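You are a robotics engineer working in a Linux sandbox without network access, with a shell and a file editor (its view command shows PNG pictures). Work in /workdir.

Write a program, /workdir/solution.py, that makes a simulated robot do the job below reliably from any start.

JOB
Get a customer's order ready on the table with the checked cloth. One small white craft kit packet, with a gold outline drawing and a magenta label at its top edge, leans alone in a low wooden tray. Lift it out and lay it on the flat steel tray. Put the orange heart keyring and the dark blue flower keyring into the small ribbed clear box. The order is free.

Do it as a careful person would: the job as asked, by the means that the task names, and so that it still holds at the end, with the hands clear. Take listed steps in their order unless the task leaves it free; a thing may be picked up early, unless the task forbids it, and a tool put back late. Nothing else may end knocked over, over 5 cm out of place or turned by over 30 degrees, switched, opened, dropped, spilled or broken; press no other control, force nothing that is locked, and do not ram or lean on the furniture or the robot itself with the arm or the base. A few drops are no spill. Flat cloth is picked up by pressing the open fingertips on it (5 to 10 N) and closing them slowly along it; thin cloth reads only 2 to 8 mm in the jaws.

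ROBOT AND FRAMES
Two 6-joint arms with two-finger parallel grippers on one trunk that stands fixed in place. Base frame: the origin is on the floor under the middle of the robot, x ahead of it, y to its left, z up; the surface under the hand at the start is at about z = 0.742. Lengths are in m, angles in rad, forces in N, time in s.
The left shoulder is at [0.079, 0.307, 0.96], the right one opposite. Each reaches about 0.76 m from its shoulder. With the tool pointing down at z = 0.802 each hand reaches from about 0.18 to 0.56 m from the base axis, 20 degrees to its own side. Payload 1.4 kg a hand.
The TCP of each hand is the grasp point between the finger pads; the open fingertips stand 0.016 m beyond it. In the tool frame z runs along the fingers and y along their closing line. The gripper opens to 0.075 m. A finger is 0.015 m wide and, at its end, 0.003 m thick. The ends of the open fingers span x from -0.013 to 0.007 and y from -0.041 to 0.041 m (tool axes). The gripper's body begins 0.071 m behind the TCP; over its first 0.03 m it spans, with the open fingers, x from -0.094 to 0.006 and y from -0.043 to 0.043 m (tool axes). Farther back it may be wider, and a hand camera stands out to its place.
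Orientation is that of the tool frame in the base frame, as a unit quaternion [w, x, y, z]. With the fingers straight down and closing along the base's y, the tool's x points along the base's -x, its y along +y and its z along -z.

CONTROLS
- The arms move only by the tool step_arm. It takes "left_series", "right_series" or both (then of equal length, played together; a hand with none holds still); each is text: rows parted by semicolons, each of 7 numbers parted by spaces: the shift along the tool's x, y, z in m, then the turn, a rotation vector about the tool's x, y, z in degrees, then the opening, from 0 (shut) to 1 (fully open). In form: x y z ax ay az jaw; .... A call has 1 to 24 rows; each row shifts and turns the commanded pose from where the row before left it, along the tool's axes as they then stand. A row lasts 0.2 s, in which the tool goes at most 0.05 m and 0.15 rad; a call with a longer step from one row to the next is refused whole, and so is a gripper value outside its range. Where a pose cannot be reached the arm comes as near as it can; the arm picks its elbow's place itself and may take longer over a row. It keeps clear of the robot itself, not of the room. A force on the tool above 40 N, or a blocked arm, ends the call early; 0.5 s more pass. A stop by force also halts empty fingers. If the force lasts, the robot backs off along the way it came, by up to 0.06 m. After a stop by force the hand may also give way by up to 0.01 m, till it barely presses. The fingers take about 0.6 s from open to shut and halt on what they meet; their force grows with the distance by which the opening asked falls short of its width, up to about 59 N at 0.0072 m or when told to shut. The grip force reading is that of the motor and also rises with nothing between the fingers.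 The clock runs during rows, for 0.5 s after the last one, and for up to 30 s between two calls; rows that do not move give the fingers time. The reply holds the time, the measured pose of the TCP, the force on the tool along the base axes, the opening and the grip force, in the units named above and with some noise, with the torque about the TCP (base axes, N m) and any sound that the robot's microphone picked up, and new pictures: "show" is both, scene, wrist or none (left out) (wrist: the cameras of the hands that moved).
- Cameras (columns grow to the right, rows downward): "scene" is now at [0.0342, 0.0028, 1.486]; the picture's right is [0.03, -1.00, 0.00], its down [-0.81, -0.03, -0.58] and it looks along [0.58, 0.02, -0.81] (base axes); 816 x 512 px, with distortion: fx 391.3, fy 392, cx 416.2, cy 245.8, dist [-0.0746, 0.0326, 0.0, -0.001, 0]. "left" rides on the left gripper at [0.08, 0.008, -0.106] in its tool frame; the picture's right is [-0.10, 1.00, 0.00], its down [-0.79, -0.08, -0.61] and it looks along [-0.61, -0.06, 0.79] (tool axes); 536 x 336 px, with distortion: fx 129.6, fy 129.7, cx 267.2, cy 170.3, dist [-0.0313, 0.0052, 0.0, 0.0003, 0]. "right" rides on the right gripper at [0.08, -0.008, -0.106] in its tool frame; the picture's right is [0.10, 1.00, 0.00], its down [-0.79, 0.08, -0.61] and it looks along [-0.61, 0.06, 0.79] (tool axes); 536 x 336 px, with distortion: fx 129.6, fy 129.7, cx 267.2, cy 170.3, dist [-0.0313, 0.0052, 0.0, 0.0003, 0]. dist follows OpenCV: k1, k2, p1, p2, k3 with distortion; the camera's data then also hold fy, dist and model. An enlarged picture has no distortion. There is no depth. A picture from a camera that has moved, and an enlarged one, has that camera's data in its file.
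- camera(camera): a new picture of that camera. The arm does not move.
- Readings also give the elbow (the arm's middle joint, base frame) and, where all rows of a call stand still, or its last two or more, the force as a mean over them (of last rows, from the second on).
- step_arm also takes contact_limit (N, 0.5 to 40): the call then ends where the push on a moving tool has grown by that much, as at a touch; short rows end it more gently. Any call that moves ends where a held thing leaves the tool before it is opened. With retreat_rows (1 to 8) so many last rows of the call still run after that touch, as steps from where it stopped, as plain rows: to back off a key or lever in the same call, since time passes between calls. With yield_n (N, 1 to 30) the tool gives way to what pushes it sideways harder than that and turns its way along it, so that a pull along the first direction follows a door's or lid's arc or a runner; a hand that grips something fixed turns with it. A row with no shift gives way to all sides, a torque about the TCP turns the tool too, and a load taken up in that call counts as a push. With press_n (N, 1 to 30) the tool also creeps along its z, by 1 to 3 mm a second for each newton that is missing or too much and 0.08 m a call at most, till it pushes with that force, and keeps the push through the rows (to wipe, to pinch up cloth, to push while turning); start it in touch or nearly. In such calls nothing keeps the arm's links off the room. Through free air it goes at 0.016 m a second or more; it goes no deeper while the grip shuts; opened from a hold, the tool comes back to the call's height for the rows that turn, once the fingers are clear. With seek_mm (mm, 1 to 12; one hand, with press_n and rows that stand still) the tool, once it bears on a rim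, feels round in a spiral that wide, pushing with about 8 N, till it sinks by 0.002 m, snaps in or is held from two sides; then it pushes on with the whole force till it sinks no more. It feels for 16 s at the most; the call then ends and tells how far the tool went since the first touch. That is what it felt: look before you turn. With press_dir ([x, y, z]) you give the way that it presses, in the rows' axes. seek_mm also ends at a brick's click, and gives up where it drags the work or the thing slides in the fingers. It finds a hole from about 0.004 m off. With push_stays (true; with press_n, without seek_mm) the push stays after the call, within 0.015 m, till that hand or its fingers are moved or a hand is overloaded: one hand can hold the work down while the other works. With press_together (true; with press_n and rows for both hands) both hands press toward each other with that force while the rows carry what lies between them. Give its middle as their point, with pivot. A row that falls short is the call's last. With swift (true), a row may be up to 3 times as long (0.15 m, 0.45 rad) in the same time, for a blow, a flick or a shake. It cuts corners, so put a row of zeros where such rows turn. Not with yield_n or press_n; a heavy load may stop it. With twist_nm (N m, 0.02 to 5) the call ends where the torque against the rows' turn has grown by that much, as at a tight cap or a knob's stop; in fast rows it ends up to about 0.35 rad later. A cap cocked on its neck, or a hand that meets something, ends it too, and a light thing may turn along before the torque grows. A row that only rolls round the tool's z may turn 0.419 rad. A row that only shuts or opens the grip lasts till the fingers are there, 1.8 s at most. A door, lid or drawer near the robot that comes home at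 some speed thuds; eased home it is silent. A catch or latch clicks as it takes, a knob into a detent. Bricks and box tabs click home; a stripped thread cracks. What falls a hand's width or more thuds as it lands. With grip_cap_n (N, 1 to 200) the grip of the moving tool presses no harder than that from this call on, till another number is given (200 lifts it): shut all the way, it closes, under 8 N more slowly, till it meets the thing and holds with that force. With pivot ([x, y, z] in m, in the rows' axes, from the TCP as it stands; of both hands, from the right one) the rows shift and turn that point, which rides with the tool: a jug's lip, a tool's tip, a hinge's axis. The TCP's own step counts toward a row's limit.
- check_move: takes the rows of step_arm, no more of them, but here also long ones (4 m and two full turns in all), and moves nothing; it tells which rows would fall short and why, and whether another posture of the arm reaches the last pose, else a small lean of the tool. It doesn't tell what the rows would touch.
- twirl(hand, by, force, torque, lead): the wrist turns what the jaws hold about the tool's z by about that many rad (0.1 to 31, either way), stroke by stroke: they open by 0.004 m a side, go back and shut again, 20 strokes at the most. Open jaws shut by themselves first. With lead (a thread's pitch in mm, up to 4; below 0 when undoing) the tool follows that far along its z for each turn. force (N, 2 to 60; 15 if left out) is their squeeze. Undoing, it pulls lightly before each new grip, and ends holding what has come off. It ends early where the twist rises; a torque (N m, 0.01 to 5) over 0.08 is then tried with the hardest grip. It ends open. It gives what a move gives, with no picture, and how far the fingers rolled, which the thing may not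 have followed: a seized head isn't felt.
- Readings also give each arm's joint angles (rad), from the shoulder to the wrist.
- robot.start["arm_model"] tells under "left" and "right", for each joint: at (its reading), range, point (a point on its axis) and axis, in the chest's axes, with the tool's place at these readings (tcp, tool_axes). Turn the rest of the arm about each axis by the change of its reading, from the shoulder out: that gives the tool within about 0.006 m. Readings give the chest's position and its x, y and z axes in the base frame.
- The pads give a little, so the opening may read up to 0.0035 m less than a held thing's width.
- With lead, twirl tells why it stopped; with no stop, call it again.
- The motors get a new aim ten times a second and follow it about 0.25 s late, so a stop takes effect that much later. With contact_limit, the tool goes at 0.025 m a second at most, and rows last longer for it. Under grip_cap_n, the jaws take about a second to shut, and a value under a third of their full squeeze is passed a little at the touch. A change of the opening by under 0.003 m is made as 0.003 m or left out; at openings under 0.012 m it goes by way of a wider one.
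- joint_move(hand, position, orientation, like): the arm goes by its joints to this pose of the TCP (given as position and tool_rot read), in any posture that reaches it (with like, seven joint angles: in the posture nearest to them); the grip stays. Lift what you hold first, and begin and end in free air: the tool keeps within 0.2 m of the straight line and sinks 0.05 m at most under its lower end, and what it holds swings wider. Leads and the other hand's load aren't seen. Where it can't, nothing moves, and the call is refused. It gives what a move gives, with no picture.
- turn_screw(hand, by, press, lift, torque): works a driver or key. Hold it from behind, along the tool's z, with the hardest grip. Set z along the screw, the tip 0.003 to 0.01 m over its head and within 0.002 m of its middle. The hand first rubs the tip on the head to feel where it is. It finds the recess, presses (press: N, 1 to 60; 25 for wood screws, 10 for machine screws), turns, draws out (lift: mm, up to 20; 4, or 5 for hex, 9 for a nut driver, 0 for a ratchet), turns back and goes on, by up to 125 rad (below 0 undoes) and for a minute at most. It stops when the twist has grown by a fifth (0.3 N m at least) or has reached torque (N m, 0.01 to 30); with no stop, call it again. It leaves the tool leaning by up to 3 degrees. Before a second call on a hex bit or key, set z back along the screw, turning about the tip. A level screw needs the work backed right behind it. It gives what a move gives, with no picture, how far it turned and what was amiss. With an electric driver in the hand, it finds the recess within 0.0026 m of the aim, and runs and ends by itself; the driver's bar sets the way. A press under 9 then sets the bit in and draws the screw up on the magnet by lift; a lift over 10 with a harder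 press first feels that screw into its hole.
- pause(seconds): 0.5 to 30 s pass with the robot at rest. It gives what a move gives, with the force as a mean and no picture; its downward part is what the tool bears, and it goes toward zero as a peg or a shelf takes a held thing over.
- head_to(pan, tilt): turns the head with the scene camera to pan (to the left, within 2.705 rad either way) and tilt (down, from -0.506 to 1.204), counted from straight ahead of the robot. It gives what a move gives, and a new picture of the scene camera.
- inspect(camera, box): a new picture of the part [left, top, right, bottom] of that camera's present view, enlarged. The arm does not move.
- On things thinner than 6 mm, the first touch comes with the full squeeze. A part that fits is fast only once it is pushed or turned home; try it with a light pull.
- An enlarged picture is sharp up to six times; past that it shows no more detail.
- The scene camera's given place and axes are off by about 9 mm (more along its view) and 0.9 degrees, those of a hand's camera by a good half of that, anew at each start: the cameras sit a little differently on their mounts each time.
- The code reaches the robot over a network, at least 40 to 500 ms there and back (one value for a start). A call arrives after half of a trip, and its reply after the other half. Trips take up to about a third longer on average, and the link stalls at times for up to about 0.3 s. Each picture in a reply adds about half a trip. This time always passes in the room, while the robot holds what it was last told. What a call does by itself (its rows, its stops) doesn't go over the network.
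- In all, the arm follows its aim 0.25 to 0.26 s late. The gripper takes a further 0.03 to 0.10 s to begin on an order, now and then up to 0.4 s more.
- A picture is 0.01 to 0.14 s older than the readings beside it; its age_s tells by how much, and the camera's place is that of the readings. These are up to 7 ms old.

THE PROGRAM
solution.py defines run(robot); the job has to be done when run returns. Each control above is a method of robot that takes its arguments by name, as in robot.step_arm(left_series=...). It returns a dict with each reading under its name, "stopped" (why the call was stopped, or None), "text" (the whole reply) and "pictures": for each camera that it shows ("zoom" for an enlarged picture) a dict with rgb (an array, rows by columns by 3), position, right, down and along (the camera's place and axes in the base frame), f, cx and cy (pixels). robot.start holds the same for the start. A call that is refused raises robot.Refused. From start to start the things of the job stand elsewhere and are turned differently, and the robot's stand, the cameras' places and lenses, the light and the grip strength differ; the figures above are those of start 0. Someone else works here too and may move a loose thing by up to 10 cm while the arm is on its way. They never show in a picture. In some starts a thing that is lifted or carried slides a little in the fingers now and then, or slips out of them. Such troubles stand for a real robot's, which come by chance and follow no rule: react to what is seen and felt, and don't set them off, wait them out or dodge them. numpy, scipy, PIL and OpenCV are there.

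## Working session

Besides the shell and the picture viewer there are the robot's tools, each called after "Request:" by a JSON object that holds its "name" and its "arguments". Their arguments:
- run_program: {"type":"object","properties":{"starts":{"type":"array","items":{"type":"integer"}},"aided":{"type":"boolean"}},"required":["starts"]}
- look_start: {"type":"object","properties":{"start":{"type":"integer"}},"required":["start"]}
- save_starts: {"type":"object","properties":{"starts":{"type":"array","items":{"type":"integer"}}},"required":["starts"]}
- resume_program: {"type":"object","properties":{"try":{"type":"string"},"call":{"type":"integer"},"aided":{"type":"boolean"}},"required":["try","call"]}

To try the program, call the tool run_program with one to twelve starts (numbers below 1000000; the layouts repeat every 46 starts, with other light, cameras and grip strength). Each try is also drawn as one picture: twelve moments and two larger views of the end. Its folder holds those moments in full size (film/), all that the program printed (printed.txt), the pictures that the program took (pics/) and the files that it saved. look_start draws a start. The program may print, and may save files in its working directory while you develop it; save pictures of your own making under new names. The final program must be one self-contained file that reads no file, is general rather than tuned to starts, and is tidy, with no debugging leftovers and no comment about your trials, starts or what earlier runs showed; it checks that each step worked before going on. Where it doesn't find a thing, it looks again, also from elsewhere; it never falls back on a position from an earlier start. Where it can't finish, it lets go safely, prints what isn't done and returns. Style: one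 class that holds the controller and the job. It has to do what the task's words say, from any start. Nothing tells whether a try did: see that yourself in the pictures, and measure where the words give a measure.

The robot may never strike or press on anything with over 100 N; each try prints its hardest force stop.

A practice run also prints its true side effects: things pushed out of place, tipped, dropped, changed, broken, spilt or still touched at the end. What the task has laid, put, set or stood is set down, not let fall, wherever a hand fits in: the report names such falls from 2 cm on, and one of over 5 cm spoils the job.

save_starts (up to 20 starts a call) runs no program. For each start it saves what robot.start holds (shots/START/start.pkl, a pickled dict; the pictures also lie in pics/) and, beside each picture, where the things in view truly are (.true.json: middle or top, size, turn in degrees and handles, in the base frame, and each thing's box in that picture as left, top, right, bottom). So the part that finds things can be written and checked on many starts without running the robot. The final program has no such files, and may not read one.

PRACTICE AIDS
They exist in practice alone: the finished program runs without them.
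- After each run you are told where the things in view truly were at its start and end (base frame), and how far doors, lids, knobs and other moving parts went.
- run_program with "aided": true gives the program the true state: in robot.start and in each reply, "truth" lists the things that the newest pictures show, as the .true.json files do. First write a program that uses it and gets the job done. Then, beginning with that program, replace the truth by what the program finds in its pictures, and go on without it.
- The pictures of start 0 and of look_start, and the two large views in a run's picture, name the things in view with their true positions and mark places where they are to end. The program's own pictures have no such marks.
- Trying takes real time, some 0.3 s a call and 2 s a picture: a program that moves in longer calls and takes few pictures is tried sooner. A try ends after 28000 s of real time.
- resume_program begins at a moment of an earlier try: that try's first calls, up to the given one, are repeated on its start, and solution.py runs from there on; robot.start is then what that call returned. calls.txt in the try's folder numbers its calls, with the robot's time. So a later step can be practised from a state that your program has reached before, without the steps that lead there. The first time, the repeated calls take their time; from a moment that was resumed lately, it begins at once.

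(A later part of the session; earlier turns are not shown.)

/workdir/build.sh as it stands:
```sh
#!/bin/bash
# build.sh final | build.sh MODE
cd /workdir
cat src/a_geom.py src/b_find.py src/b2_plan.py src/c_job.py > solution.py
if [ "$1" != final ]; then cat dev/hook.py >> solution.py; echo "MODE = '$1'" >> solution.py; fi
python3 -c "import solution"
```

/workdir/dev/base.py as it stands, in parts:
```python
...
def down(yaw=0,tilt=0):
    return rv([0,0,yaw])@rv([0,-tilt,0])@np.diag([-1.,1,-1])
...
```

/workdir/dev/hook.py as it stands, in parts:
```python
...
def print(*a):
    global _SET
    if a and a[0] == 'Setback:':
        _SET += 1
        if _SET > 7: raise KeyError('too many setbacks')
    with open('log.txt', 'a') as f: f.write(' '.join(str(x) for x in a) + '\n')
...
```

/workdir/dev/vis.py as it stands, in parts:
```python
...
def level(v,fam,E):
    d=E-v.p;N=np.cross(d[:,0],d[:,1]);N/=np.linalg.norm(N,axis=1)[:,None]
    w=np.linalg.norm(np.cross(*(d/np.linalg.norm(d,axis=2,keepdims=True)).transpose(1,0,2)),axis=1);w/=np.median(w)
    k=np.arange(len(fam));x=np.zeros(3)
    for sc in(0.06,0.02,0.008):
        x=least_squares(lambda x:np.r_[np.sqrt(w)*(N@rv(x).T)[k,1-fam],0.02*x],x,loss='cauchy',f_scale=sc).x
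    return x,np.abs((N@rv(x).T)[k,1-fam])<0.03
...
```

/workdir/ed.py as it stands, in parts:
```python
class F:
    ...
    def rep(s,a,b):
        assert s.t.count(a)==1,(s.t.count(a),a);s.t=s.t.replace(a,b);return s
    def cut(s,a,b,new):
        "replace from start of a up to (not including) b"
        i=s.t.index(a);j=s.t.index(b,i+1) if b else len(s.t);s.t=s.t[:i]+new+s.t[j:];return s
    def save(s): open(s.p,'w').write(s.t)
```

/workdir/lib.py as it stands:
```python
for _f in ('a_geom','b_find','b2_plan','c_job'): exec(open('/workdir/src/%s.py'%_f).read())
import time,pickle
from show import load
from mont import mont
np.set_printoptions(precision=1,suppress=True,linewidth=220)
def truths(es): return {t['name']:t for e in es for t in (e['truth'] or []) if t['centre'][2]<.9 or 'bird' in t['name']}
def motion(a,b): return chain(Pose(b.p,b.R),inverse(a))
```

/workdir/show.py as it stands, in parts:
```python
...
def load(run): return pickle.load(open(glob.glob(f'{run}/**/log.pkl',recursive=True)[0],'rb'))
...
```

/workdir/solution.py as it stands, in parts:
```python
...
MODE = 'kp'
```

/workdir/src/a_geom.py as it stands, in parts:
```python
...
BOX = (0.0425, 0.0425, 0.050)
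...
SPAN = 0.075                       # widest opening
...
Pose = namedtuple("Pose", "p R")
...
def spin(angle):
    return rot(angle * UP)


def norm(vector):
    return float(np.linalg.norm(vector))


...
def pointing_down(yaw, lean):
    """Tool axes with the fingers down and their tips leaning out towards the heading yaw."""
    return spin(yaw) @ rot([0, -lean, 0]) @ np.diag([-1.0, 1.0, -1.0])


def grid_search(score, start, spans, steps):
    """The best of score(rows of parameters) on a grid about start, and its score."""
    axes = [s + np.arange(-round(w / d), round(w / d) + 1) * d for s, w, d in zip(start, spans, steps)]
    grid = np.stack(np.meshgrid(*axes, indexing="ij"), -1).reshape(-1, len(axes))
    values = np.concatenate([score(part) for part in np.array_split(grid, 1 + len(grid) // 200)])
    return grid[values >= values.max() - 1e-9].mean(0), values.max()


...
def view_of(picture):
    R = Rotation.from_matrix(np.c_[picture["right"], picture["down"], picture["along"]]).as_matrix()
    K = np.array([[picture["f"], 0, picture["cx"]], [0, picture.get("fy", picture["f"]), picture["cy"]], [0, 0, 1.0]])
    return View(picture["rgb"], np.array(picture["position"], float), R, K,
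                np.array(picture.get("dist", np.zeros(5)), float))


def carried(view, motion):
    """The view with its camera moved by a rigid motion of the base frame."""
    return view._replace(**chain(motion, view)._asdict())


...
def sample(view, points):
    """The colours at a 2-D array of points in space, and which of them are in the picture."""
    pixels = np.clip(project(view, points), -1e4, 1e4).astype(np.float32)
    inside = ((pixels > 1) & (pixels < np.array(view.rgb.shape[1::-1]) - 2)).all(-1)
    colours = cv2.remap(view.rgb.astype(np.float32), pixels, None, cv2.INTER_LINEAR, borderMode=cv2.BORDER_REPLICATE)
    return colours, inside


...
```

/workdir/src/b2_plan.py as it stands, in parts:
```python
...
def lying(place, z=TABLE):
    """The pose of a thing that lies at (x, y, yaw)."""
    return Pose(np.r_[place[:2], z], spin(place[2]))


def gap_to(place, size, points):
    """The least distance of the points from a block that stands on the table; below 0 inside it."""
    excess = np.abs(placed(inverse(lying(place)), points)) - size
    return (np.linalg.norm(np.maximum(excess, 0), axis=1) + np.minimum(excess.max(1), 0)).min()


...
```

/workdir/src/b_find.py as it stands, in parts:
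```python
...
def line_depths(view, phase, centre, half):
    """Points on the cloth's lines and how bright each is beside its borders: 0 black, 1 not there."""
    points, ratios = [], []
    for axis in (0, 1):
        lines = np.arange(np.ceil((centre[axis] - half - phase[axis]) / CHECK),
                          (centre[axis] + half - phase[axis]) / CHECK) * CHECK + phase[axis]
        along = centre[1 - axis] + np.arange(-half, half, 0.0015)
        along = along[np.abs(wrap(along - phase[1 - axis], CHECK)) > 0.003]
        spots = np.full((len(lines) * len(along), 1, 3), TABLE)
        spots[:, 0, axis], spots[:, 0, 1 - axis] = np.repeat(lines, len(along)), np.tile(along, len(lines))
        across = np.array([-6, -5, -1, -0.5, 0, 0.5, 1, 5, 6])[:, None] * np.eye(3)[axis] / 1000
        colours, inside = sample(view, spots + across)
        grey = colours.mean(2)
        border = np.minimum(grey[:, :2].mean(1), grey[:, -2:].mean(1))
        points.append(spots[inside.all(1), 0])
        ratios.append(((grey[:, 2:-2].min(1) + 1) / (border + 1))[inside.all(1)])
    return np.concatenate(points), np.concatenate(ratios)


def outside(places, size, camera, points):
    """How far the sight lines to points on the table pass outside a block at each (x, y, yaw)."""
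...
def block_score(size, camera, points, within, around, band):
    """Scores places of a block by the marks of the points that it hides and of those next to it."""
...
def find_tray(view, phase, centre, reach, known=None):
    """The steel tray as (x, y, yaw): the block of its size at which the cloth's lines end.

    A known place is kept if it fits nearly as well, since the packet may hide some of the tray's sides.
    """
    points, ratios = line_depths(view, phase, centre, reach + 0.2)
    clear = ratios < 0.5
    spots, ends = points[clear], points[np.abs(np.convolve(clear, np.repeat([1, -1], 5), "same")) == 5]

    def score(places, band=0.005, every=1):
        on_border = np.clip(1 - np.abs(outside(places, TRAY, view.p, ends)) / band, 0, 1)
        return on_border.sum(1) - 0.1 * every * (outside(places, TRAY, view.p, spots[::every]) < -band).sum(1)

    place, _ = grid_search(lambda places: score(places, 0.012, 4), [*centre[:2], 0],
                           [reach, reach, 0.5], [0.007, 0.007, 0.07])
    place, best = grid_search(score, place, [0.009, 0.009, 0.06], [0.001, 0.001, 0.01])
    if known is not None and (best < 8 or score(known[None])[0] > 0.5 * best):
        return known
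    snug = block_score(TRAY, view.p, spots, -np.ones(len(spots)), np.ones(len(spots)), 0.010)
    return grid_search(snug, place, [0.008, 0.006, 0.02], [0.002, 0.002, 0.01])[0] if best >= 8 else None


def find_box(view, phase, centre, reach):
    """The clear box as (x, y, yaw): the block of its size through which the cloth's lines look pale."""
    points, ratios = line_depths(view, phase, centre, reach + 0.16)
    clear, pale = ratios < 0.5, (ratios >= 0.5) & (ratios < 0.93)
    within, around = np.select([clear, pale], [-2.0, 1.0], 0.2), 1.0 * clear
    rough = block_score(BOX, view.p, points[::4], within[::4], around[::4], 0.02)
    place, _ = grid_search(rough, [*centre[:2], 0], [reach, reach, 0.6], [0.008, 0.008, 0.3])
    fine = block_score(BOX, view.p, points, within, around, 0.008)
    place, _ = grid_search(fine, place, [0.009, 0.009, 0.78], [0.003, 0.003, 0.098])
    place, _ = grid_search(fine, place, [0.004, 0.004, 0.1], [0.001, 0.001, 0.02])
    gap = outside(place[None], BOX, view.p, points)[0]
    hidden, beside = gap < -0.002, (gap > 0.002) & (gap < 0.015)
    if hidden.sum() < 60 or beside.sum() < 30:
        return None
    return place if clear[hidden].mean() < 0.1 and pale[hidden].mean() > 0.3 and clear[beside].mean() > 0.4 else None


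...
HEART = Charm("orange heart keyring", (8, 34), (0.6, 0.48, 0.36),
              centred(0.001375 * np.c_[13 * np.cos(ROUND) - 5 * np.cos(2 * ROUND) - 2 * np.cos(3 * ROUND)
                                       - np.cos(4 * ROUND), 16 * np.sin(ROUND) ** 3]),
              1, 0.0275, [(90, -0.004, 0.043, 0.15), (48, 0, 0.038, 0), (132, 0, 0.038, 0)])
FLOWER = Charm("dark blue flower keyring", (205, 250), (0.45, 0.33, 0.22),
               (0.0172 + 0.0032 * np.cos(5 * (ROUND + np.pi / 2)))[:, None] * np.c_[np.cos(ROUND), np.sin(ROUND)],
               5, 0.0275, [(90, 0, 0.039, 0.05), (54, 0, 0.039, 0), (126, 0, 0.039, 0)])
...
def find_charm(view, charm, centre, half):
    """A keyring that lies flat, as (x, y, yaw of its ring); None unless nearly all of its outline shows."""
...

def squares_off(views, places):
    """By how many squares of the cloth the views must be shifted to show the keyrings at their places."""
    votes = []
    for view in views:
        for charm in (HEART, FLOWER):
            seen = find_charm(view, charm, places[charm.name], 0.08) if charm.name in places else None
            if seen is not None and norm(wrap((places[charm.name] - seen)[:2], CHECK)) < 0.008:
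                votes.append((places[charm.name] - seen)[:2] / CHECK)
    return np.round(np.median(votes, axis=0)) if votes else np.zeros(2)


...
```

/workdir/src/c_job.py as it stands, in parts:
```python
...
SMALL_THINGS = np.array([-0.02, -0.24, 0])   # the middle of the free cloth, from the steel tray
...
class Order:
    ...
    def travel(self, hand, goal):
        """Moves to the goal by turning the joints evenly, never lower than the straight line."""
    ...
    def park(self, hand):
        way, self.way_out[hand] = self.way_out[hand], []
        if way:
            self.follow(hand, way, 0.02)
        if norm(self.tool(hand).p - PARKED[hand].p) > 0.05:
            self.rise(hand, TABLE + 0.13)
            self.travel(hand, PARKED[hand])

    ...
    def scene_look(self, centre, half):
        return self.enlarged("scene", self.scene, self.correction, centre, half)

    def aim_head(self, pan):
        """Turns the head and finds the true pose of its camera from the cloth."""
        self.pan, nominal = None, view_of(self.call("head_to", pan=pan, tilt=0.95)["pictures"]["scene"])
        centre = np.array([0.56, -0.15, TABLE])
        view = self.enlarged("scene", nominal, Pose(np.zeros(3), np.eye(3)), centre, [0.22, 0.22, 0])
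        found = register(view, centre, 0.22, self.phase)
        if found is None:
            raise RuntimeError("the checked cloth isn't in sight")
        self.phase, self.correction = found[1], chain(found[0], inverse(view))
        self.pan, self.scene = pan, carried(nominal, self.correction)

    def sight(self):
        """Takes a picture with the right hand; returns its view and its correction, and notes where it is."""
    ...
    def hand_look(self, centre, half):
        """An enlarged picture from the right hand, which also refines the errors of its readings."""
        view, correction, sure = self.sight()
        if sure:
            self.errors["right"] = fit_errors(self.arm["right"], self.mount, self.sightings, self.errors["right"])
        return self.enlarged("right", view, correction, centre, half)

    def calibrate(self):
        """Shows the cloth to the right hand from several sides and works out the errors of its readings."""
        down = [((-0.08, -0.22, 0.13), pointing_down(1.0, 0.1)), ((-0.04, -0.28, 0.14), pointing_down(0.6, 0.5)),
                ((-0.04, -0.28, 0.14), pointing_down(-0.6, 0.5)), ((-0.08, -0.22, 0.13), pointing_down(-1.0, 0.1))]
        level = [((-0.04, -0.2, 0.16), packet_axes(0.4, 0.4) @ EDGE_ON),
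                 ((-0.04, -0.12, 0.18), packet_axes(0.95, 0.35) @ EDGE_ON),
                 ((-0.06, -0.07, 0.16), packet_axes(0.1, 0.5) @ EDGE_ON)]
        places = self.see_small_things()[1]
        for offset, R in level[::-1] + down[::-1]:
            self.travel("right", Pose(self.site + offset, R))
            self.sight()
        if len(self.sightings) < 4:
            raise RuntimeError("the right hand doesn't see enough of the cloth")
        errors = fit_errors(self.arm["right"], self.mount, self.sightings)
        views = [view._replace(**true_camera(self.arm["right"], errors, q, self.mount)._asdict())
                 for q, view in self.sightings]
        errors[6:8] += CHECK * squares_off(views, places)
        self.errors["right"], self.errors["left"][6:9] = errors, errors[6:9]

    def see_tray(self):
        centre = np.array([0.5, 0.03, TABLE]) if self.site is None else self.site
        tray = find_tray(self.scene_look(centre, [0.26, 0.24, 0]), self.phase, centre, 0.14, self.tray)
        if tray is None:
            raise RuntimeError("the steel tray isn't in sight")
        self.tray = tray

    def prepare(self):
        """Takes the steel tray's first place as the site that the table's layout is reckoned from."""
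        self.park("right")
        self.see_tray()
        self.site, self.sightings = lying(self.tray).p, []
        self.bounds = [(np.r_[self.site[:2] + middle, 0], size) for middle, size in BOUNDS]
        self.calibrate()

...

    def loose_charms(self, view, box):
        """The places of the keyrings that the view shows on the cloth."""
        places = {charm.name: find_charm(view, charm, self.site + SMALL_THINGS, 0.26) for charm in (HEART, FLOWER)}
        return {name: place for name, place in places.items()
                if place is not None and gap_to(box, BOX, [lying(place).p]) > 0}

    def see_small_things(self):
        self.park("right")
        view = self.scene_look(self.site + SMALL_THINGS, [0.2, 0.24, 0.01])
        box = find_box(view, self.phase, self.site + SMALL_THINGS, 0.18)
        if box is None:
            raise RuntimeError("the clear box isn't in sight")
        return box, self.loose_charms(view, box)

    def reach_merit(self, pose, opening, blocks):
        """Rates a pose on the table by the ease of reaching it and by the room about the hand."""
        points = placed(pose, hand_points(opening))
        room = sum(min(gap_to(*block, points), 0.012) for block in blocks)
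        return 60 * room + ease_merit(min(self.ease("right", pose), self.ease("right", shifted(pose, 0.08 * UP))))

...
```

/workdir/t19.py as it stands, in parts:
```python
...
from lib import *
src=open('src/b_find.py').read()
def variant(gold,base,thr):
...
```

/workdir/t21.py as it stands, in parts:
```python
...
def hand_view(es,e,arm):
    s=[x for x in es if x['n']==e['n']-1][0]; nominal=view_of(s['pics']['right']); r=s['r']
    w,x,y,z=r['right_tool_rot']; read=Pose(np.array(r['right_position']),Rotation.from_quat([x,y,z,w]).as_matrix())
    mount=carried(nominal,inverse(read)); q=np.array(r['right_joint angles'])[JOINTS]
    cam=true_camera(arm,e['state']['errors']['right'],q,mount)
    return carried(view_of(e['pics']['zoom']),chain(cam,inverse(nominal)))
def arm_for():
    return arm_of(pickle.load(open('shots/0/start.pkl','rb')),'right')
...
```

View /workdir/runs/023_start110/pics/029_zoom.png

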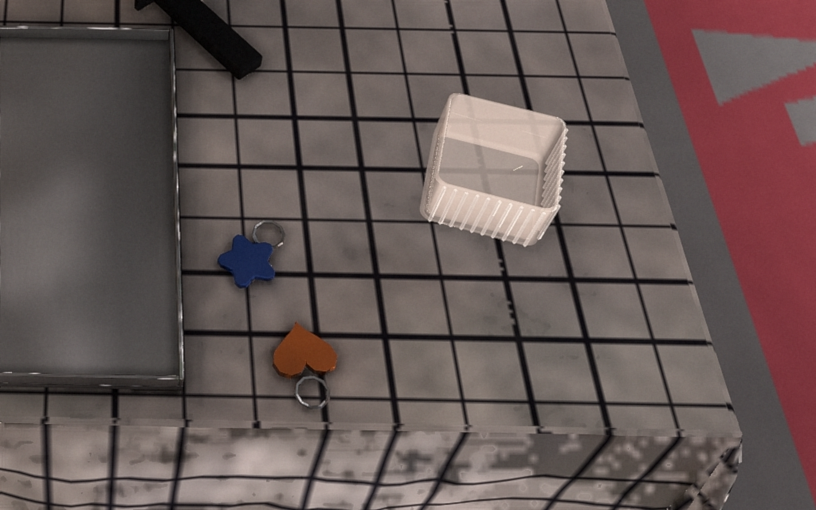

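View /workdir/runs/023_start110/pics/005_zoom.png

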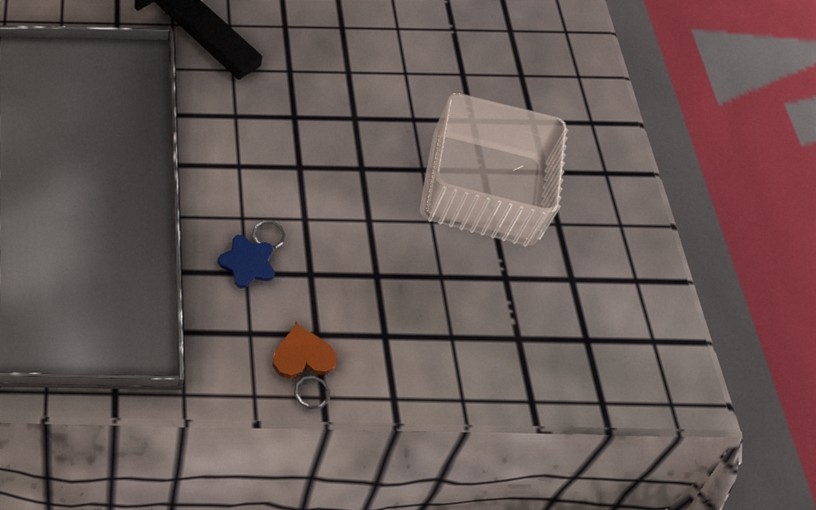

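```bash
cd /workdir && cat t21.py | head -30; cat > t23.py <<'E'
import glob
from t21 import *
np.set_printoptions(precision=2,suppress=True)
def stats(view, phase, centre, reach):
    points, ratios = line_depths(view, phase, centre, reach + 0.16)
    clear, pale = ratios < 0.5, (ratios >= 0.5) & (ratios < 0.93)
    within, around = np.select([clear, pale], [-2.0, 1.0], 0.2), 1.0 * clear
    rough = block_score(BOX, view.p, points[::4], within[::4], around[::4], 0.02)
    place, _ = grid_search(rough, [*centre[:2], 0], [reach, reach, 0.6], [0.008, 0.008, 0.3])
    fine = block_score(BOX, view.p, points, within, around, 0.008)
    place, _ = grid_search(fine, place, [0.009, 0.009, 0.78], [0.003, 0.003, 0.098])
    place, _ = grid_search(fine, place, [0.004, 0.004, 0.1], [0.001, 0.001, 0.02])
    gap = outside(place[None], BOX, view.p, points)[0]
    hidden, beside = gap < -0.002, (gap > 0.002) & (gap < 0.015)
    return place, np.array([hidden.sum(),beside.sum(),clear[hidden].mean(),pale[hidden].mean(),clear[beside].mean(),np.median(ratios[hidden])])
if __name__=='__main__':
    es=load('runs/023_start110')
    for e in es:
        if e['tag']=='see_small_things':
            v=carried(view_of(e['pics']['zoom']),Pose(*e['state']['correction']))
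            p,s=stats(v,e['state']['phase'],lying(e['state']['tray']).p+SMALL_THINGS,.18)
            print(e['n'],np.r_[1e3*p[:2],np.degrees(p[2])],s)
E
python3 t23.py
```

```text
import sys,glob,pickle,os
from multiprocessing import Pool
from lib import *
def wb(view):
    cast=np.median(view.rgb.reshape(-1,3),axis=0)+1
    return view._replace(rgb=view.rgb*(cast.mean()/cast))
def hand_view(es,e,arm):
    s=[x for x in es if x['n']==e['n']-1][0]; nominal=view_of(s['pics']['right']); r=s['r']
    w,x,y,z=r['right_tool_rot']; read=Pose(np.array(r['right_position']),Rotation.from_quat([x,y,z,w]).as_matrix())
    mount=carried(nominal,inverse(read)); q=np.array(r['right_joint angles'])[JOINTS]
    cam=true_camera(arm,e['state']['errors']['right'],q,mount)
    return carried(view_of(e['pics']['zoom']),chain(cam,inverse(nominal)))
def arm_for():
    return arm_of(pickle.load(open('shots/0/start.pkl','rb')),'right')
def work(f):
    es=load(f[:-8]); arm=arm_for(); out=[]; off=None
    for e in es:
        if e['tag']=='see_small_things': v=carried(view_of(e['pics']['zoom']),Pose(*e['state']['correction'])); half=.26; c=np.r_[e['state']['tray'][:2],0]+SMALL_THINGS
        elif e['tag']=='pick_charm': v=hand_view(es,e,arm); half=.09; c=None
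        else: continue
        box=[t for t in e['truth'] if 'box' in t['name']]
        for ch in (HEART,FLOWER):
            T=[t for t in e['truth'] if t['name']==ch.name.split()[-2]+' keyring' and t['centre'][2]<.747]
            if not T: continue
            t=T[0]; true=np.array(t['centre'])+spin(np.radians(t['yaw']))@[0,-.0081 if ch is HEART else -.0095,0]
            if c is None:
                px=project(v,true); 
                if not(150<px[0]<390 and 70<px[1]<280): continue
            a,b=(find_charm(w,ch,c if c is not None else true,half) for w in (v,wb(v)))
            out.append((f[5:-8],e['n'],e['tag'],ch.name,a,b,true,np.radians(t['yaw'])))
5 [ 520.   -288.    -20.63] [299.   142.     0.01   0.68   1.     0.9 ]
24 [ 520.   -289.    -20.63] [296.   141.     0.     0.27   0.99   0.95]
25 [ 520.   -289.    -20.63] [296.   141.     0.     0.28   0.99   0.95]
26 [ 520.   -289.    -20.63] [296.   141.     0.     0.28   0.99   0.95]
29 [ 520.   -289.    -20.63] [294.   138.     0.     0.28   1.     0.95]
32 [ 522.   -288.    -17.53] [311.   148.     0.     0.29   1.     0.96]
35 [ 522.   -288.    -17.19] [307.   146.     0.     0.28   1.     0.96]
36 [ 522.   -288.    -17.19] [307.   146.     0.     0.28   1.     0.95]
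37 [ 519.   -288.    -20.63] [295.   137.     0.01   0.29   0.99   0.95]
```

```bash
cd /workdir && nproc && cat > t24.py <<'E'
import glob
from t21 import *
np.set_printoptions(precision=2,suppress=True)
def stats(view, phase, centre, reach):
    points, ratios = line_depths(view, phase, centre, reach + 0.16)
    clear, pale = ratios < 0.5, (ratios >= 0.5) & (ratios < 0.93)
    within, around = np.select([clear, pale], [-2.0, 1.0], 0.2), 1.0 * clear
    rough = block_score(BOX, view.p, points[::4], within[::4], around[::4], 0.02)
    place, _ = grid_search(rough, [*centre[:2], 0], [reach, reach, 0.6], [0.008, 0.008, 0.3])
    fine = block_score(BOX, view.p, points, within, around, 0.008)
    place, _ = grid_search(fine, place, [0.009, 0.009, 0.78], [0.003, 0.003, 0.098])
    place, _ = grid_search(fine, place, [0.004, 0.004, 0.1], [0.001, 0.001, 0.02])
    gap = outside(place[None], BOX, view.p, points)[0]
    hidden, beside = gap < -0.002, (gap > 0.002) & (gap < 0.015)
    if hidden.sum()<60 or beside.sum()<30: return place,np.full(7,np.nan)
    g=sample(view,(points+[.004,.004,0])[:,None])[0].mean(2)[:,0]
    return place, np.array([hidden.sum(),beside.sum(),clear[hidden].mean(),pale[hidden].mean(),clear[beside].mean(),np.median(ratios[hidden]),np.median(g[hidden])/np.median(g[clear]) if clear.any() else np.nan])
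def work(f):
    es=load(f[:-8]); arm=arm_for(); out=[]; n=0
    for e in es:
        T=[t for t in e['truth'] or [] if 'box' in t['name']]
        if not T: continue
        true=np.array(T[0]['centre'])
        if e['tag']=='see_small_things':
            n+=1
            if n>4: continue
            v=carried(view_of(e['pics']['zoom']),Pose(*e['state']['correction']))
            p,s=stats(v,e['state']['phase'],lying(e['state']['tray']).p+SMALL_THINGS,.18)
            out.append((f,e['n'],'scene',norm(p[:2]-true[:2]),s))
        elif e['tag']=='look_into' and e['r']['right_finger_force']>5:
            v=hand_view(es,e,arm)
            p,s=stats(v,e['state']['phase'],true,.03); out.append((f,e['n'],'hand',norm(p[:2]-true[:2]),s))
            for a in range(4):
                p,s=stats(v,e['state']['phase'],true+spin(a*1.57)@[.08,0,0],.03); out.append((f,e['n'],'off',norm(p[:2]-true[:2]),s))
    return out
if __name__=='__main__':
    fs=sorted(glob.glob('runs/019_*/log.pkl')+glob.glob('runs/02*/log.pkl'))
    with Pool(4) as P: R=sum(P.map(work,fs),[])
    pickle.dump(R,open('/tmp/box.pkl','wb'))
    for kind in ('scene','hand','off'):
        for good in (True,False):
            X=np.array([r[4] for r in R if r[2]==kind and (r[3]<.03)==good]).reshape(-1,7)
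            print(kind,good,len(X))
            if len(X): print(np.nanpercentile(X,[0,2,10,50,90,98,100],axis=0))
E
time python3 t24.py
```

```text
2
scene True 192
[[247.   101.     0.     0.27   0.52   0.71   0.81]
 [247.   104.     0.     0.51   0.89   0.72   0.83]
 [255.1  119.     0.     0.64   0.98   0.76   0.85]
 [275.   170.     0.01   0.79   1.     0.8    0.92]
 [301.   196.     0.03   0.92   1.     0.87   1.04]
 [305.9  235.     0.03   0.95   1.     0.93   1.12]
 [310.   237.     0.04   0.96   1.     0.95   1.78]]
scene False 0
hand True 102
[[168.    76.     0.     0.16   0.26   0.73   0.6 ]
 [268.12 126.08   0.     0.39   0.5    0.76   0.65]
 [293.5  173.2    0.     0.43   0.59   0.83   0.73]
 [347.   223.     0.01   0.55   0.76   0.89   0.86]
 [415.   258.9    0.02   0.67   0.87   0.96   1.  ]
 [464.8  282.7    0.1    0.89   0.92   0.98   1.08]
 [543.   343.     0.14   0.96   0.93   0.99   1.11]]
hand False 0
off True 0
off False 408
[[ 66.    51.     0.     0.     0.05   0.14   0.29]
 [113.3   73.     0.01   0.03   0.18   0.27   0.5 ]
 [257.1  109.1    0.06   0.19   0.35   0.7    0.63]
 [338.5  198.5    0.23   0.37   0.58   0.85   0.87]
 [418.9  252.     0.41   0.54   0.73   0.98   0.99]
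 [484.64 293.74   0.6    0.67   0.81   1.01   1.06]
 [618.   350.     1.     0.97   1.     1.12   1.13]]
real	3m18.837s
user	4m33.319s
sys	1m59.161s
```

```bash
cd /workdir && cat > /tmp/a.py <<'E'
import pickle,numpy as np
np.set_printoptions(precision=2,suppress=True,linewidth=200)
R=pickle.load(open('/tmp/box.pkl','rb'))
ok=lambda s: s[2]<.1 and s[3]>.3 and s[4]>.4
print('true but near the limits')
for f,n,k,d,s in R:
    if k!='off' and not(s[2]<.06 and s[3]>.42 and s[4]>.55): print(f[5:-8],n,k,round(d*1e3),s,ok(s))
print('off, accepted')
O=[r for r in R if r[2]=='off']
for f,n,k,d,s in O:
    if s[2]<.1 and s[4]>.4: print(f[5:-8],n,k,round(d*1e3),s,ok(s))
E
python3 /tmp/a.py
```

```text
true but near the limits
019_start111 71 hand 9 [353.   190.     0.     0.41   0.61   0.97   0.62] True
019_start69 103 hand 7 [543.   283.     0.02   0.55   0.53   0.91   1.01] True
019_start69 106 hand 12 [543.   289.     0.01   0.42   0.29   0.94   0.96] False
021_start72 45 hand 4 [368.   189.     0.     0.47   0.51   0.94   0.98] True
021_start75 37 hand 21 [168.    76.     0.11   0.89   0.92   0.74   1.02] False
021_start78 56 hand 14 [327.   227.     0.     0.41   0.92   0.97   0.87] True
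021_start81 37 hand 25 [291.   146.     0.14   0.16   0.79   0.99   0.6 ] False
021_start81 44 scene 6 [298.   135.     0.01   0.68   0.52   0.88   1.06] True
021_start81 67 scene 7 [297.   110.     0.02   0.55   0.55   0.92   1.03] True
021_start81 80 hand 6 [334.   229.     0.01   0.39   0.59   0.98   0.82] True
022_start100 37 hand 14 [315.    89.     0.     0.42   0.53   0.97   0.99] True
022_start100 40 hand 10 [348.   159.     0.     0.41   0.71   0.98   0.92] True
022_start100 68 hand 10 [330.   212.     0.     0.38   0.59   0.98   0.96] True
022_start104 59 hand 17 [425.   228.     0.     0.49   0.53   0.94   0.78] True
022_start72 48 hand 8 [371.   210.     0.02   0.39   0.26   0.96   0.97] False
023_start107 57 hand 6 [350.   223.     0.01   0.42   0.78   0.97   0.76] True
023_start108 61 hand 16 [417.   248.     0.01   0.52   0.5    0.91   0.92] True
023_start110 24 scene 12 [296.   141.     0.     0.27   0.99   0.95   1.77] False
023_start110 25 scene 12 [296.   141.     0.     0.28   0.99   0.95   1.78] False
023_start110 26 scene 12 [296.   141.     0.     0.28   0.99   0.95   1.78] False
023_start114 34 hand 24 [268.   216.     0.1    0.59   0.56   0.87   1.05] True
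off, accepted
019_start111 37 off 35 [431.   110.     0.03   0.54   0.65   0.85   0.82] True
019_start66 40 off 121 [206.   154.     0.04   0.19   0.55   1.01   0.43] False
019_start66 75 off 116 [179.   165.     0.09   0.1    0.58   1.01   0.89] False
019_start67 57 off 36 [417.   114.     0.02   0.45   0.71   0.95   0.81] True
019_start71 37 off 50 [354.   143.     0.1    0.46   0.57   0.88   0.8 ] True
019_start96 40 off 35 [155.    63.     0.09   0.88   0.56   0.73   0.98] True
019_start98 36 off 36 [287.   131.     0.06   0.91   0.77   0.72   0.81] True
019_start99 38 off 35 [325.   223.     0.1    0.52   0.45   0.82   0.84] True
021_start74 40 off 128 [292.   142.     0.07   0.14   0.6    0.99   0.63] False
021_start74 63 off 128 [290.   137.     0.07   0.1    0.61   1.     0.62] False
021_start76 36 off 43 [469.   215.     0.01   0.56   0.52   0.88   0.97] True
021_start81 37 off 51 [135.    83.     0.01   0.07   0.53   1.02   0.51] False
021_start81 54 off 113 [297.   100.     0.08   0.18   0.58   1.     0.34] False
022_start100 40 off 50 [269.   134.     0.03   0.36   0.49   0.99   0.63] True
022_start101 74 off 41 [356.   198.     0.07   0.53   0.6    0.87   0.77] True
022_start102 34 off 39 [491.   154.     0.03   0.6    0.5    0.84   1.04] True
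022_start102 56 off 38 [449.   202.     0.04   0.57   0.46   0.85   1.13] True
022_start104 37 off 39 [432.   185.     0.08   0.59   0.62   0.75   0.87] True
022_start104 59 off 41 [441.   189.     0.04   0.52   0.54   0.85   0.74] True
022_start72 71 off 38 [343.   137.     0.04   0.42   0.69   0.96   0.73] True
022_start92 55 off 126 [252.   132.     0.08   0.1    0.42   1.     0.63] False
022_start93 56 off 35 [352.   232.     0.09   0.39   0.47   0.95   0.69] True
022_start94 37 off 35 [350.   202.     0.09   0.45   0.57   0.88   0.84] True
022_start94 59 off 40 [460.   217.     0.08   0.46   0.54   0.88   0.88] True
022_start94 59 off 57 [438.   161.     0.09   0.44   0.41   0.91   0.89] True
022_start95 61 off 45 [460.   222.     0.08   0.35   0.53   0.97   0.83] True
022_start97 62 off 37 [382.   217.     0.02   0.54   0.62   0.9    0.93] True
023_start106 37 off 36 [413.   258.     0.01   0.52   0.56   0.89   0.77] True
023_start108 61 off 51 [436.   197.     0.05   0.45   0.4    0.93   0.81] True
023_start117 59 off 54 [392.   168.     0.06   0.56   0.46   0.84   0.83] True
023_start118 59 off 37 [488.   188.     0.01   0.46   0.43   0.94   0.95] True
```

```bash
cd /workdir && grep -v fit_errors runs/023_start119/log.txt | cut -c1-200 | head -20; python3 - <<'E'
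import pickle,glob,numpy as np
L=[];R=[]
for f in sorted(glob.glob('shots/*/start.pkl')):
    s=pickle.load(open(f,'rb')); L.append(s['left_position']);R.append(s['right_position'])
L=np.array(L);R=np.array(R);print(len(L)); print(L.min(0),L.max(0),R.min(0),R.max(0))
es=pickle.load(open('runs/023_start119/log.pkl','rb')); print(es[0]['r']['left_position'],es[0]['r']['left_tool_rot'])
E
```

```text
1 4s follow<travel<park r [ 199.9 -519.2  980.2] F [-1.  1. -2.] open 75.0 0N  
   find_tray [451.   44.    0.6]
   find_box [ 387.  -291.    27.6]
   find_charm heart[ 363.5 -135.2  332.3]
   find_charm flower[ 481.9 -106.4  243. ]
6 16s follow<travel<calibrate r [ 451.7 -331.3  934.1] F [4. 0. 1.] open 75.0 0N  
7 18s follow<travel<calibrate r [433.  -91.9 908.8] F [-1. -4.  2.] open 75.0 0N  right hand out of reach, approached as far as the arm can: row 7 (row 7: the arm would meet the other arm; short by 0.
Setback: the right hand was stopped: out of reach
10 26s follow<travel<park r [ 279.9 -507.9  966.7] F [ 0.  2. -2.] open 75.0 0N  
11 28s follow<travel<park r [ 200.8 -520.6  979.6] F [ 0.  3. -3.] open 75.0 0N  
   find_tray [451.   44.    0.6]
   find_box [ 387.  -291.    27.6]
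   find_charm heart[ 363.5 -135.2  332.3]
   find_charm flower[ 481.9 -106.5  243. ]
14 38s follow<travel<calibrate r [ 451.9 -330.   933.4] F [ 1. -2.  1.] open 75.0 0N  
15 40s follow<travel<calibrate r [433.4 -93.  906.6] F [2. 4. 0.] open 75.0 0N  right hand out of reach, approached as far as the arm can: row 7 (row 7: the arm would meet the other arm; short by 0.00
Setback: the right hand was stopped: out of reach
18 48s follow<travel<park r [ 280.1 -509.9  966.7] F [-0.  0. -2.] open 75.0 0N  
19 50s follow<travel<park r [ 199.9 -520.   980.3] F [ 0.  2. -2.] open 75.0 0N  
   find_tray [451.   44.    0.6]
36
[0.2602 0.4005 0.9621] [0.2981 0.4679 1.0302] [ 0.2537 -0.2729  0.9829] [ 0.3381 -0.0973  1.028 ]
[0.3191, 0.1023, 0.9841] [0.003, 0.0, 1.0, -0.001]
```

```bash
cd /workdir && python3 - <<'E'
import json,glob,numpy as np
np.set_printoptions(precision=3,suppress=True)
seen={}
for d in sorted(glob.glob('runs/*_start*')):
    try:
        l=json.load(open(d+'/pics/000_left.json')); r=json.load(open(d+'/pics/000_right.json'))
    except Exception as e: continue
    seen[int(d.split('start')[-1])]=(l['position'],r['position'])
L=np.array([v[0] for v in seen.values()]);R=np.array([v[1] for v in seen.values()])
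print(len(L),L.min(0),L.max(0),R.min(0),R.max(0))
for k,v in sorted(seen.items()):
    if v[0][1]<.38 or not -.3<v[1][1]<-.08: print(k,k%46,np.array(v[0]),np.array(v[1]))
E
```

```text
45 [0.179 0.11  1.086] [0.239 0.474 1.135] [ 0.203 -0.313  1.088] [ 0.276 -0.114  1.138]
109 17 [0.217 0.414 1.089] [ 0.259 -0.313  1.089]
119 27 [0.239 0.11  1.09 ] [ 0.245 -0.231  1.089]
```

```bash
cd /workdir && cp -r src src_v3 && cat > /tmp/e.py <<'E'
from ed import F
F('src/b_find.py').rep('''    """Points on the cloth's lines and how bright each is beside its borders: 0 black, 1 not there."""
    points, ratios = [], []
''','''    """Points on the cloth's lines, how bright each is beside its borders (0 black, 1 not there), and those."""
    points, ratios, borders = [], [], []
''').rep('''        grey = colours.mean(2)
        border = np.minimum(grey[:, :2].mean(1), grey[:, -2:].mean(1))
        points.append(spots[inside.all(1), 0])
        ratios.append(((grey[:, 2:-2].min(1) + 1) / (border + 1))[inside.all(1)])
    return np.concatenate(points), np.concatenate(ratios)
''','''        grey = colours.mean(2)[inside.all(1)] + 1
        points.append(spots[inside.all(1), 0])
        borders.append(np.minimum(grey[:, :2].mean(1), grey[:, -2:].mean(1)))
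        ratios.append(grey[:, 2:-2].min(1) / borders[-1])
    return np.concatenate(points), np.concatenate(ratios), np.concatenate(borders)
''').rep('''    points, ratios = line_depths(view, phase, centre, reach + 0.2)''','''    points, ratios, _ = line_depths(view, phase, centre, reach + 0.2)'''
).rep('''    """The clear box as (x, y, yaw): the block of its size through which the cloth's lines look pale."""
    points, ratios = line_depths(view, phase, centre, reach + 0.16)''','''    """The clear box as (x, y, yaw): the block of its size in which the cloth's lines look pale or are outshone."""
    points, ratios, borders = line_depths(view, phase, centre, reach + 0.16)'''
).rep('''    return place if clear[hidden].mean() < 0.1 and pale[hidden].mean() > 0.3 and clear[beside].mean() > 0.4 else None
''','''    milky = pale[hidden].mean() > 0.3 or np.median(borders[hidden]) > 1.2 * np.median(borders[beside])
    return place if milky and clear[hidden].mean() < 0.12 and clear[beside].mean() > 0.25 else None
''').rep('''def squares_off(views, places):''','''def find_charms(view, centre):
    """The places of the keyrings that lie flat on the cloth about the centre, by name."""
    places = {charm.name: find_charm(view, charm, centre, 0.26) for charm in (HEART, FLOWER)}
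    return {name: place for name, place in places.items() if place is not None}


def squares_off(views, places):''').save()
F('src/c_job.py').rep('''        places = self.see_small_things()[1]
        for offset, R in level[::-1] + down[::-1]:
            self.travel("right", Pose(self.site + offset, R))
            self.sight()
''','''        places = find_charms(self.cloth_look(), self.site + SMALL_THINGS)
        for offset, R in level[::-1] + down[::-1]:
            with suppress(RuntimeError):
                self.travel("right", Pose(self.site + offset, R))
            self.sight()
''').rep('''    def aim_head(self, pan):''','''    def cloth_look(self):
        self.park("right")
        return self.scene_look(self.site + SMALL_THINGS, [0.2, 0.24, 0.01])

    def aim_head(self, pan):''').rep('''        self.park("right")
        self.see_tray()
        self.site, self.sightings''','''        self.park("right")
        self.park("left")
        self.see_tray()
        self.site, self.sightings''').cut('''    def loose_charms(self, view, box):''','''    def reach_merit(self''','''    def loose_charms(self, view, box):
        return {name: place for name, place in find_charms(view, self.site + SMALL_THINGS).items()
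                if gap_to(box, BOX, [lying(place).p]) > 0}

    def see_small_things(self):
        """The box and the keyrings outside it; the hand looks for the box if the head doesn't see it."""
        centre, view = self.site + SMALL_THINGS, self.cloth_look()
        box = find_box(view, self.phase, centre, 0.18)
        if box is None:
            self.opening["right"] = SPAN
            self.travel("right", Pose(centre + [-0.03, 0, 0.2], pointing_down(0, 0)))
            box = find_box(self.hand_look(centre, [0.2, 0.2, 0]), self.phase, centre, 0.18)
        if box is None:
            raise RuntimeError("the clear box isn't in sight")
        return box, self.loose_charms(view, box)

''').save()
E
cat ed.py; python3 /tmp/e.py; sed -n 205,275p src/c_job.py; cat dev/fault.py
```

```text
class F:
    def __init__(s,p): s.p='/workdir/'+p;s.t=open(s.p).read()
    def rep(s,a,b):
        assert s.t.count(a)==1,(s.t.count(a),a);s.t=s.t.replace(a,b);return s
    def cut(s,a,b,new):
        "replace from start of a up to (not including) b"
        i=s.t.index(a);j=s.t.index(b,i+1) if b else len(s.t);s.t=s.t[:i]+new+s.t[j:];return s
    def save(s): open(s.p,'w').write(s.t)
        return view, chain(view, inverse(nominal)), found is not None

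    def hand_look(self, centre, half):
        """An enlarged picture from the right hand, which also refines the errors of its readings."""
        view, correction, sure = self.sight()
        if sure:
            self.errors["right"] = fit_errors(self.arm["right"], self.mount, self.sightings, self.errors["right"])
        return self.enlarged("right", view, correction, centre, half)

    def calibrate(self):
        """Shows the cloth to the right hand from several sides and works out the errors of its readings."""
        down = [((-0.08, -0.22, 0.13), pointing_down(1.0, 0.1)), ((-0.04, -0.28, 0.14), pointing_down(0.6, 0.5)),
                ((-0.04, -0.28, 0.14), pointing_down(-0.6, 0.5)), ((-0.08, -0.22, 0.13), pointing_down(-1.0, 0.1))]
        level = [((-0.04, -0.2, 0.16), packet_axes(0.4, 0.4) @ EDGE_ON),
                 ((-0.04, -0.12, 0.18), packet_axes(0.95, 0.35) @ EDGE_ON),
                 ((-0.06, -0.07, 0.16), packet_axes(0.1, 0.5) @ EDGE_ON)]
        places = find_charms(self.cloth_look(), self.site + SMALL_THINGS)
        for offset, R in level[::-1] + down[::-1]:
            with suppress(RuntimeError):
                self.travel("right", Pose(self.site + offset, R))
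            self.sight()
        if len(self.sightings) < 4:
            raise RuntimeError("the right hand doesn't see enough of the cloth")
        errors = fit_errors(self.arm["right"], self.mount, self.sightings)
        views = [view._replace(**true_camera(self.arm["right"], errors, q, self.mount)._asdict())
                 for q, view in self.sightings]
        errors[6:8] += CHECK * squares_off(views, places)
        self.errors["right"], self.errors["left"][6:9] = errors, errors[6:9]

    def see_tray(self):
        centre = np.array([0.5, 0.03, TABLE]) if self.site is None else self.site
        tray = find_tray(self.scene_look(centre, [0.26, 0.24, 0]), self.phase, centre, 0.14, self.tray)
        if tray is None:
            raise RuntimeError("the steel tray isn't in sight")
        self.tray = tray

    def prepare(self):
        """Takes the steel tray's first place as the site that the table's layout is reckoned from."""
        self.park("right")
        self.park("left")
        self.see_tray()
        self.site, self.sightings = lying(self.tray).p, []
        self.bounds = [(np.r_[self.site[:2] + middle, 0], size) for middle, size in BOUNDS]
        self.calibrate()

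    # ------------------------------------------------------------ the keyrings

    def loose_charms(self, view, box):
        return {name: place for name, place in find_charms(view, self.site + SMALL_THINGS).items()
                if gap_to(box, BOX, [lying(place).p]) > 0}

    def see_small_things(self):
        """The box and the keyrings outside it; the hand looks for the box if the head doesn't see it."""
        centre, view = self.site + SMALL_THINGS, self.cloth_look()
        box = find_box(view, self.phase, centre, 0.18)
        if box is None:
            self.opening["right"] = SPAN
            self.travel("right", Pose(centre + [-0.03, 0, 0.2], pointing_down(0, 0)))
            box = find_box(self.hand_look(centre, [0.2, 0.2, 0]), self.phase, centre, 0.18)
        if box is None:
            raise RuntimeError("the clear box isn't in sight")
        return box, self.loose_charms(view, box)

    def reach_merit(self, pose, opening, blocks):
        """Rates a pose on the table by the ease of reaching it and by the room about the hand."""
        points = placed(pose, hand_points(opening))
        room = sum(min(gap_to(*block, points), 0.012) for block in blocks)
        return 60 * room + ease_merit(min(self.ease("right", pose), self.ease("right", shifted(pose, 0.08 * UP))))

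    def choose_pinch(self, charm, place, blocks):
        return max(pinches(charm), key=lambda pinch: pinch[2] + self.reach_merit(

# ======== injected faults (dev only)
import random
_lay = Order.lay_packet
def _faulty(self):
    if getattr(self, 'faulted', False): return _lay(self)
    self.faulted = True
    kind = FAULTS[int(abs(self.robot.start['left_position'][1]) * 1e4 + abs(self.robot.start['right_position'][0]) * 1e4) % len(FAULTS)] if isinstance(FAULTS, list) else FAULTS[tuple(np.round(self.site[:2] * 20).astype(int))]
    print('Fault', kind)
    if kind[0] == 'askew':
        true = self.tray; self.tray = true + np.array(kind[1]); _lay(self); self.tray = true; return
    self.park('left'); self.see_hold(); self.way_out['right'] = []
    way = [((0.015, 0.2, 0.218), 90, 10), ((-0.015, 0.15, 0.218), 60, 10), ((-0.03, 0.08, 0.213), 30, 12), ((-0.025, -0.005, 0.198), 0, 18), ((0, 0, .11), 0, 25)]
    self.follow("right", [chain(Pose(self.site + at, packet_axes(*np.radians(angles))), self.hold) for at, *angles in way[:kind[1] + 1]], 0.025)
    self.grip('right', .016); self.call('pause', seconds=1); self.opening['right'] = 0
Order.lay_packet = _faulty
_ffp = Order.find_free_packet
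def _f2(self):
    try: return _ffp(self)
    finally: self.note('free')
Order.find_free_packet = _f2
```

```bash
cd /workdir && cat >> dev/hook.py <<'E'
_fb = find_box
def find_box(view, *a):
    if 'h' in MODE and view.p[2] > 1.3: print('   (head blinded)'); return None
    return _fb(view, *a)
E
./build.sh kp && cat sm.py | head -40
```

```text
# sm.py runs... : compact summary
import sys,glob,re
for run in sys.argv[1:]:
    f=glob.glob(f'{run}/**/log.txt',recursive=True)
    if not f: print(run,'no log');continue
    L=open(f[0]).read().split('\n');o=[]
    for l in L:
        if l.startswith(('Setback','Traceback','Not done')) or 'Error' in l: o.append('  '+l[:170])
        elif 'fit_errors n' in l and not any('fit_' in x for x in o): o.append('  '+re.sub(' +',' ',l))
        elif re.search(r'find_(tray|box|packet) None',l): o.append(l)
        elif re.match(r'\d+ \d+s',l) and re.search(r'N +\S',l): o.append('  '+re.sub(' +',' ',l)[:230])
        elif 'NOTE end' in l or 'NOTE footed' in l: o.append(l)
    print(run);print('\n'.join(o))
```

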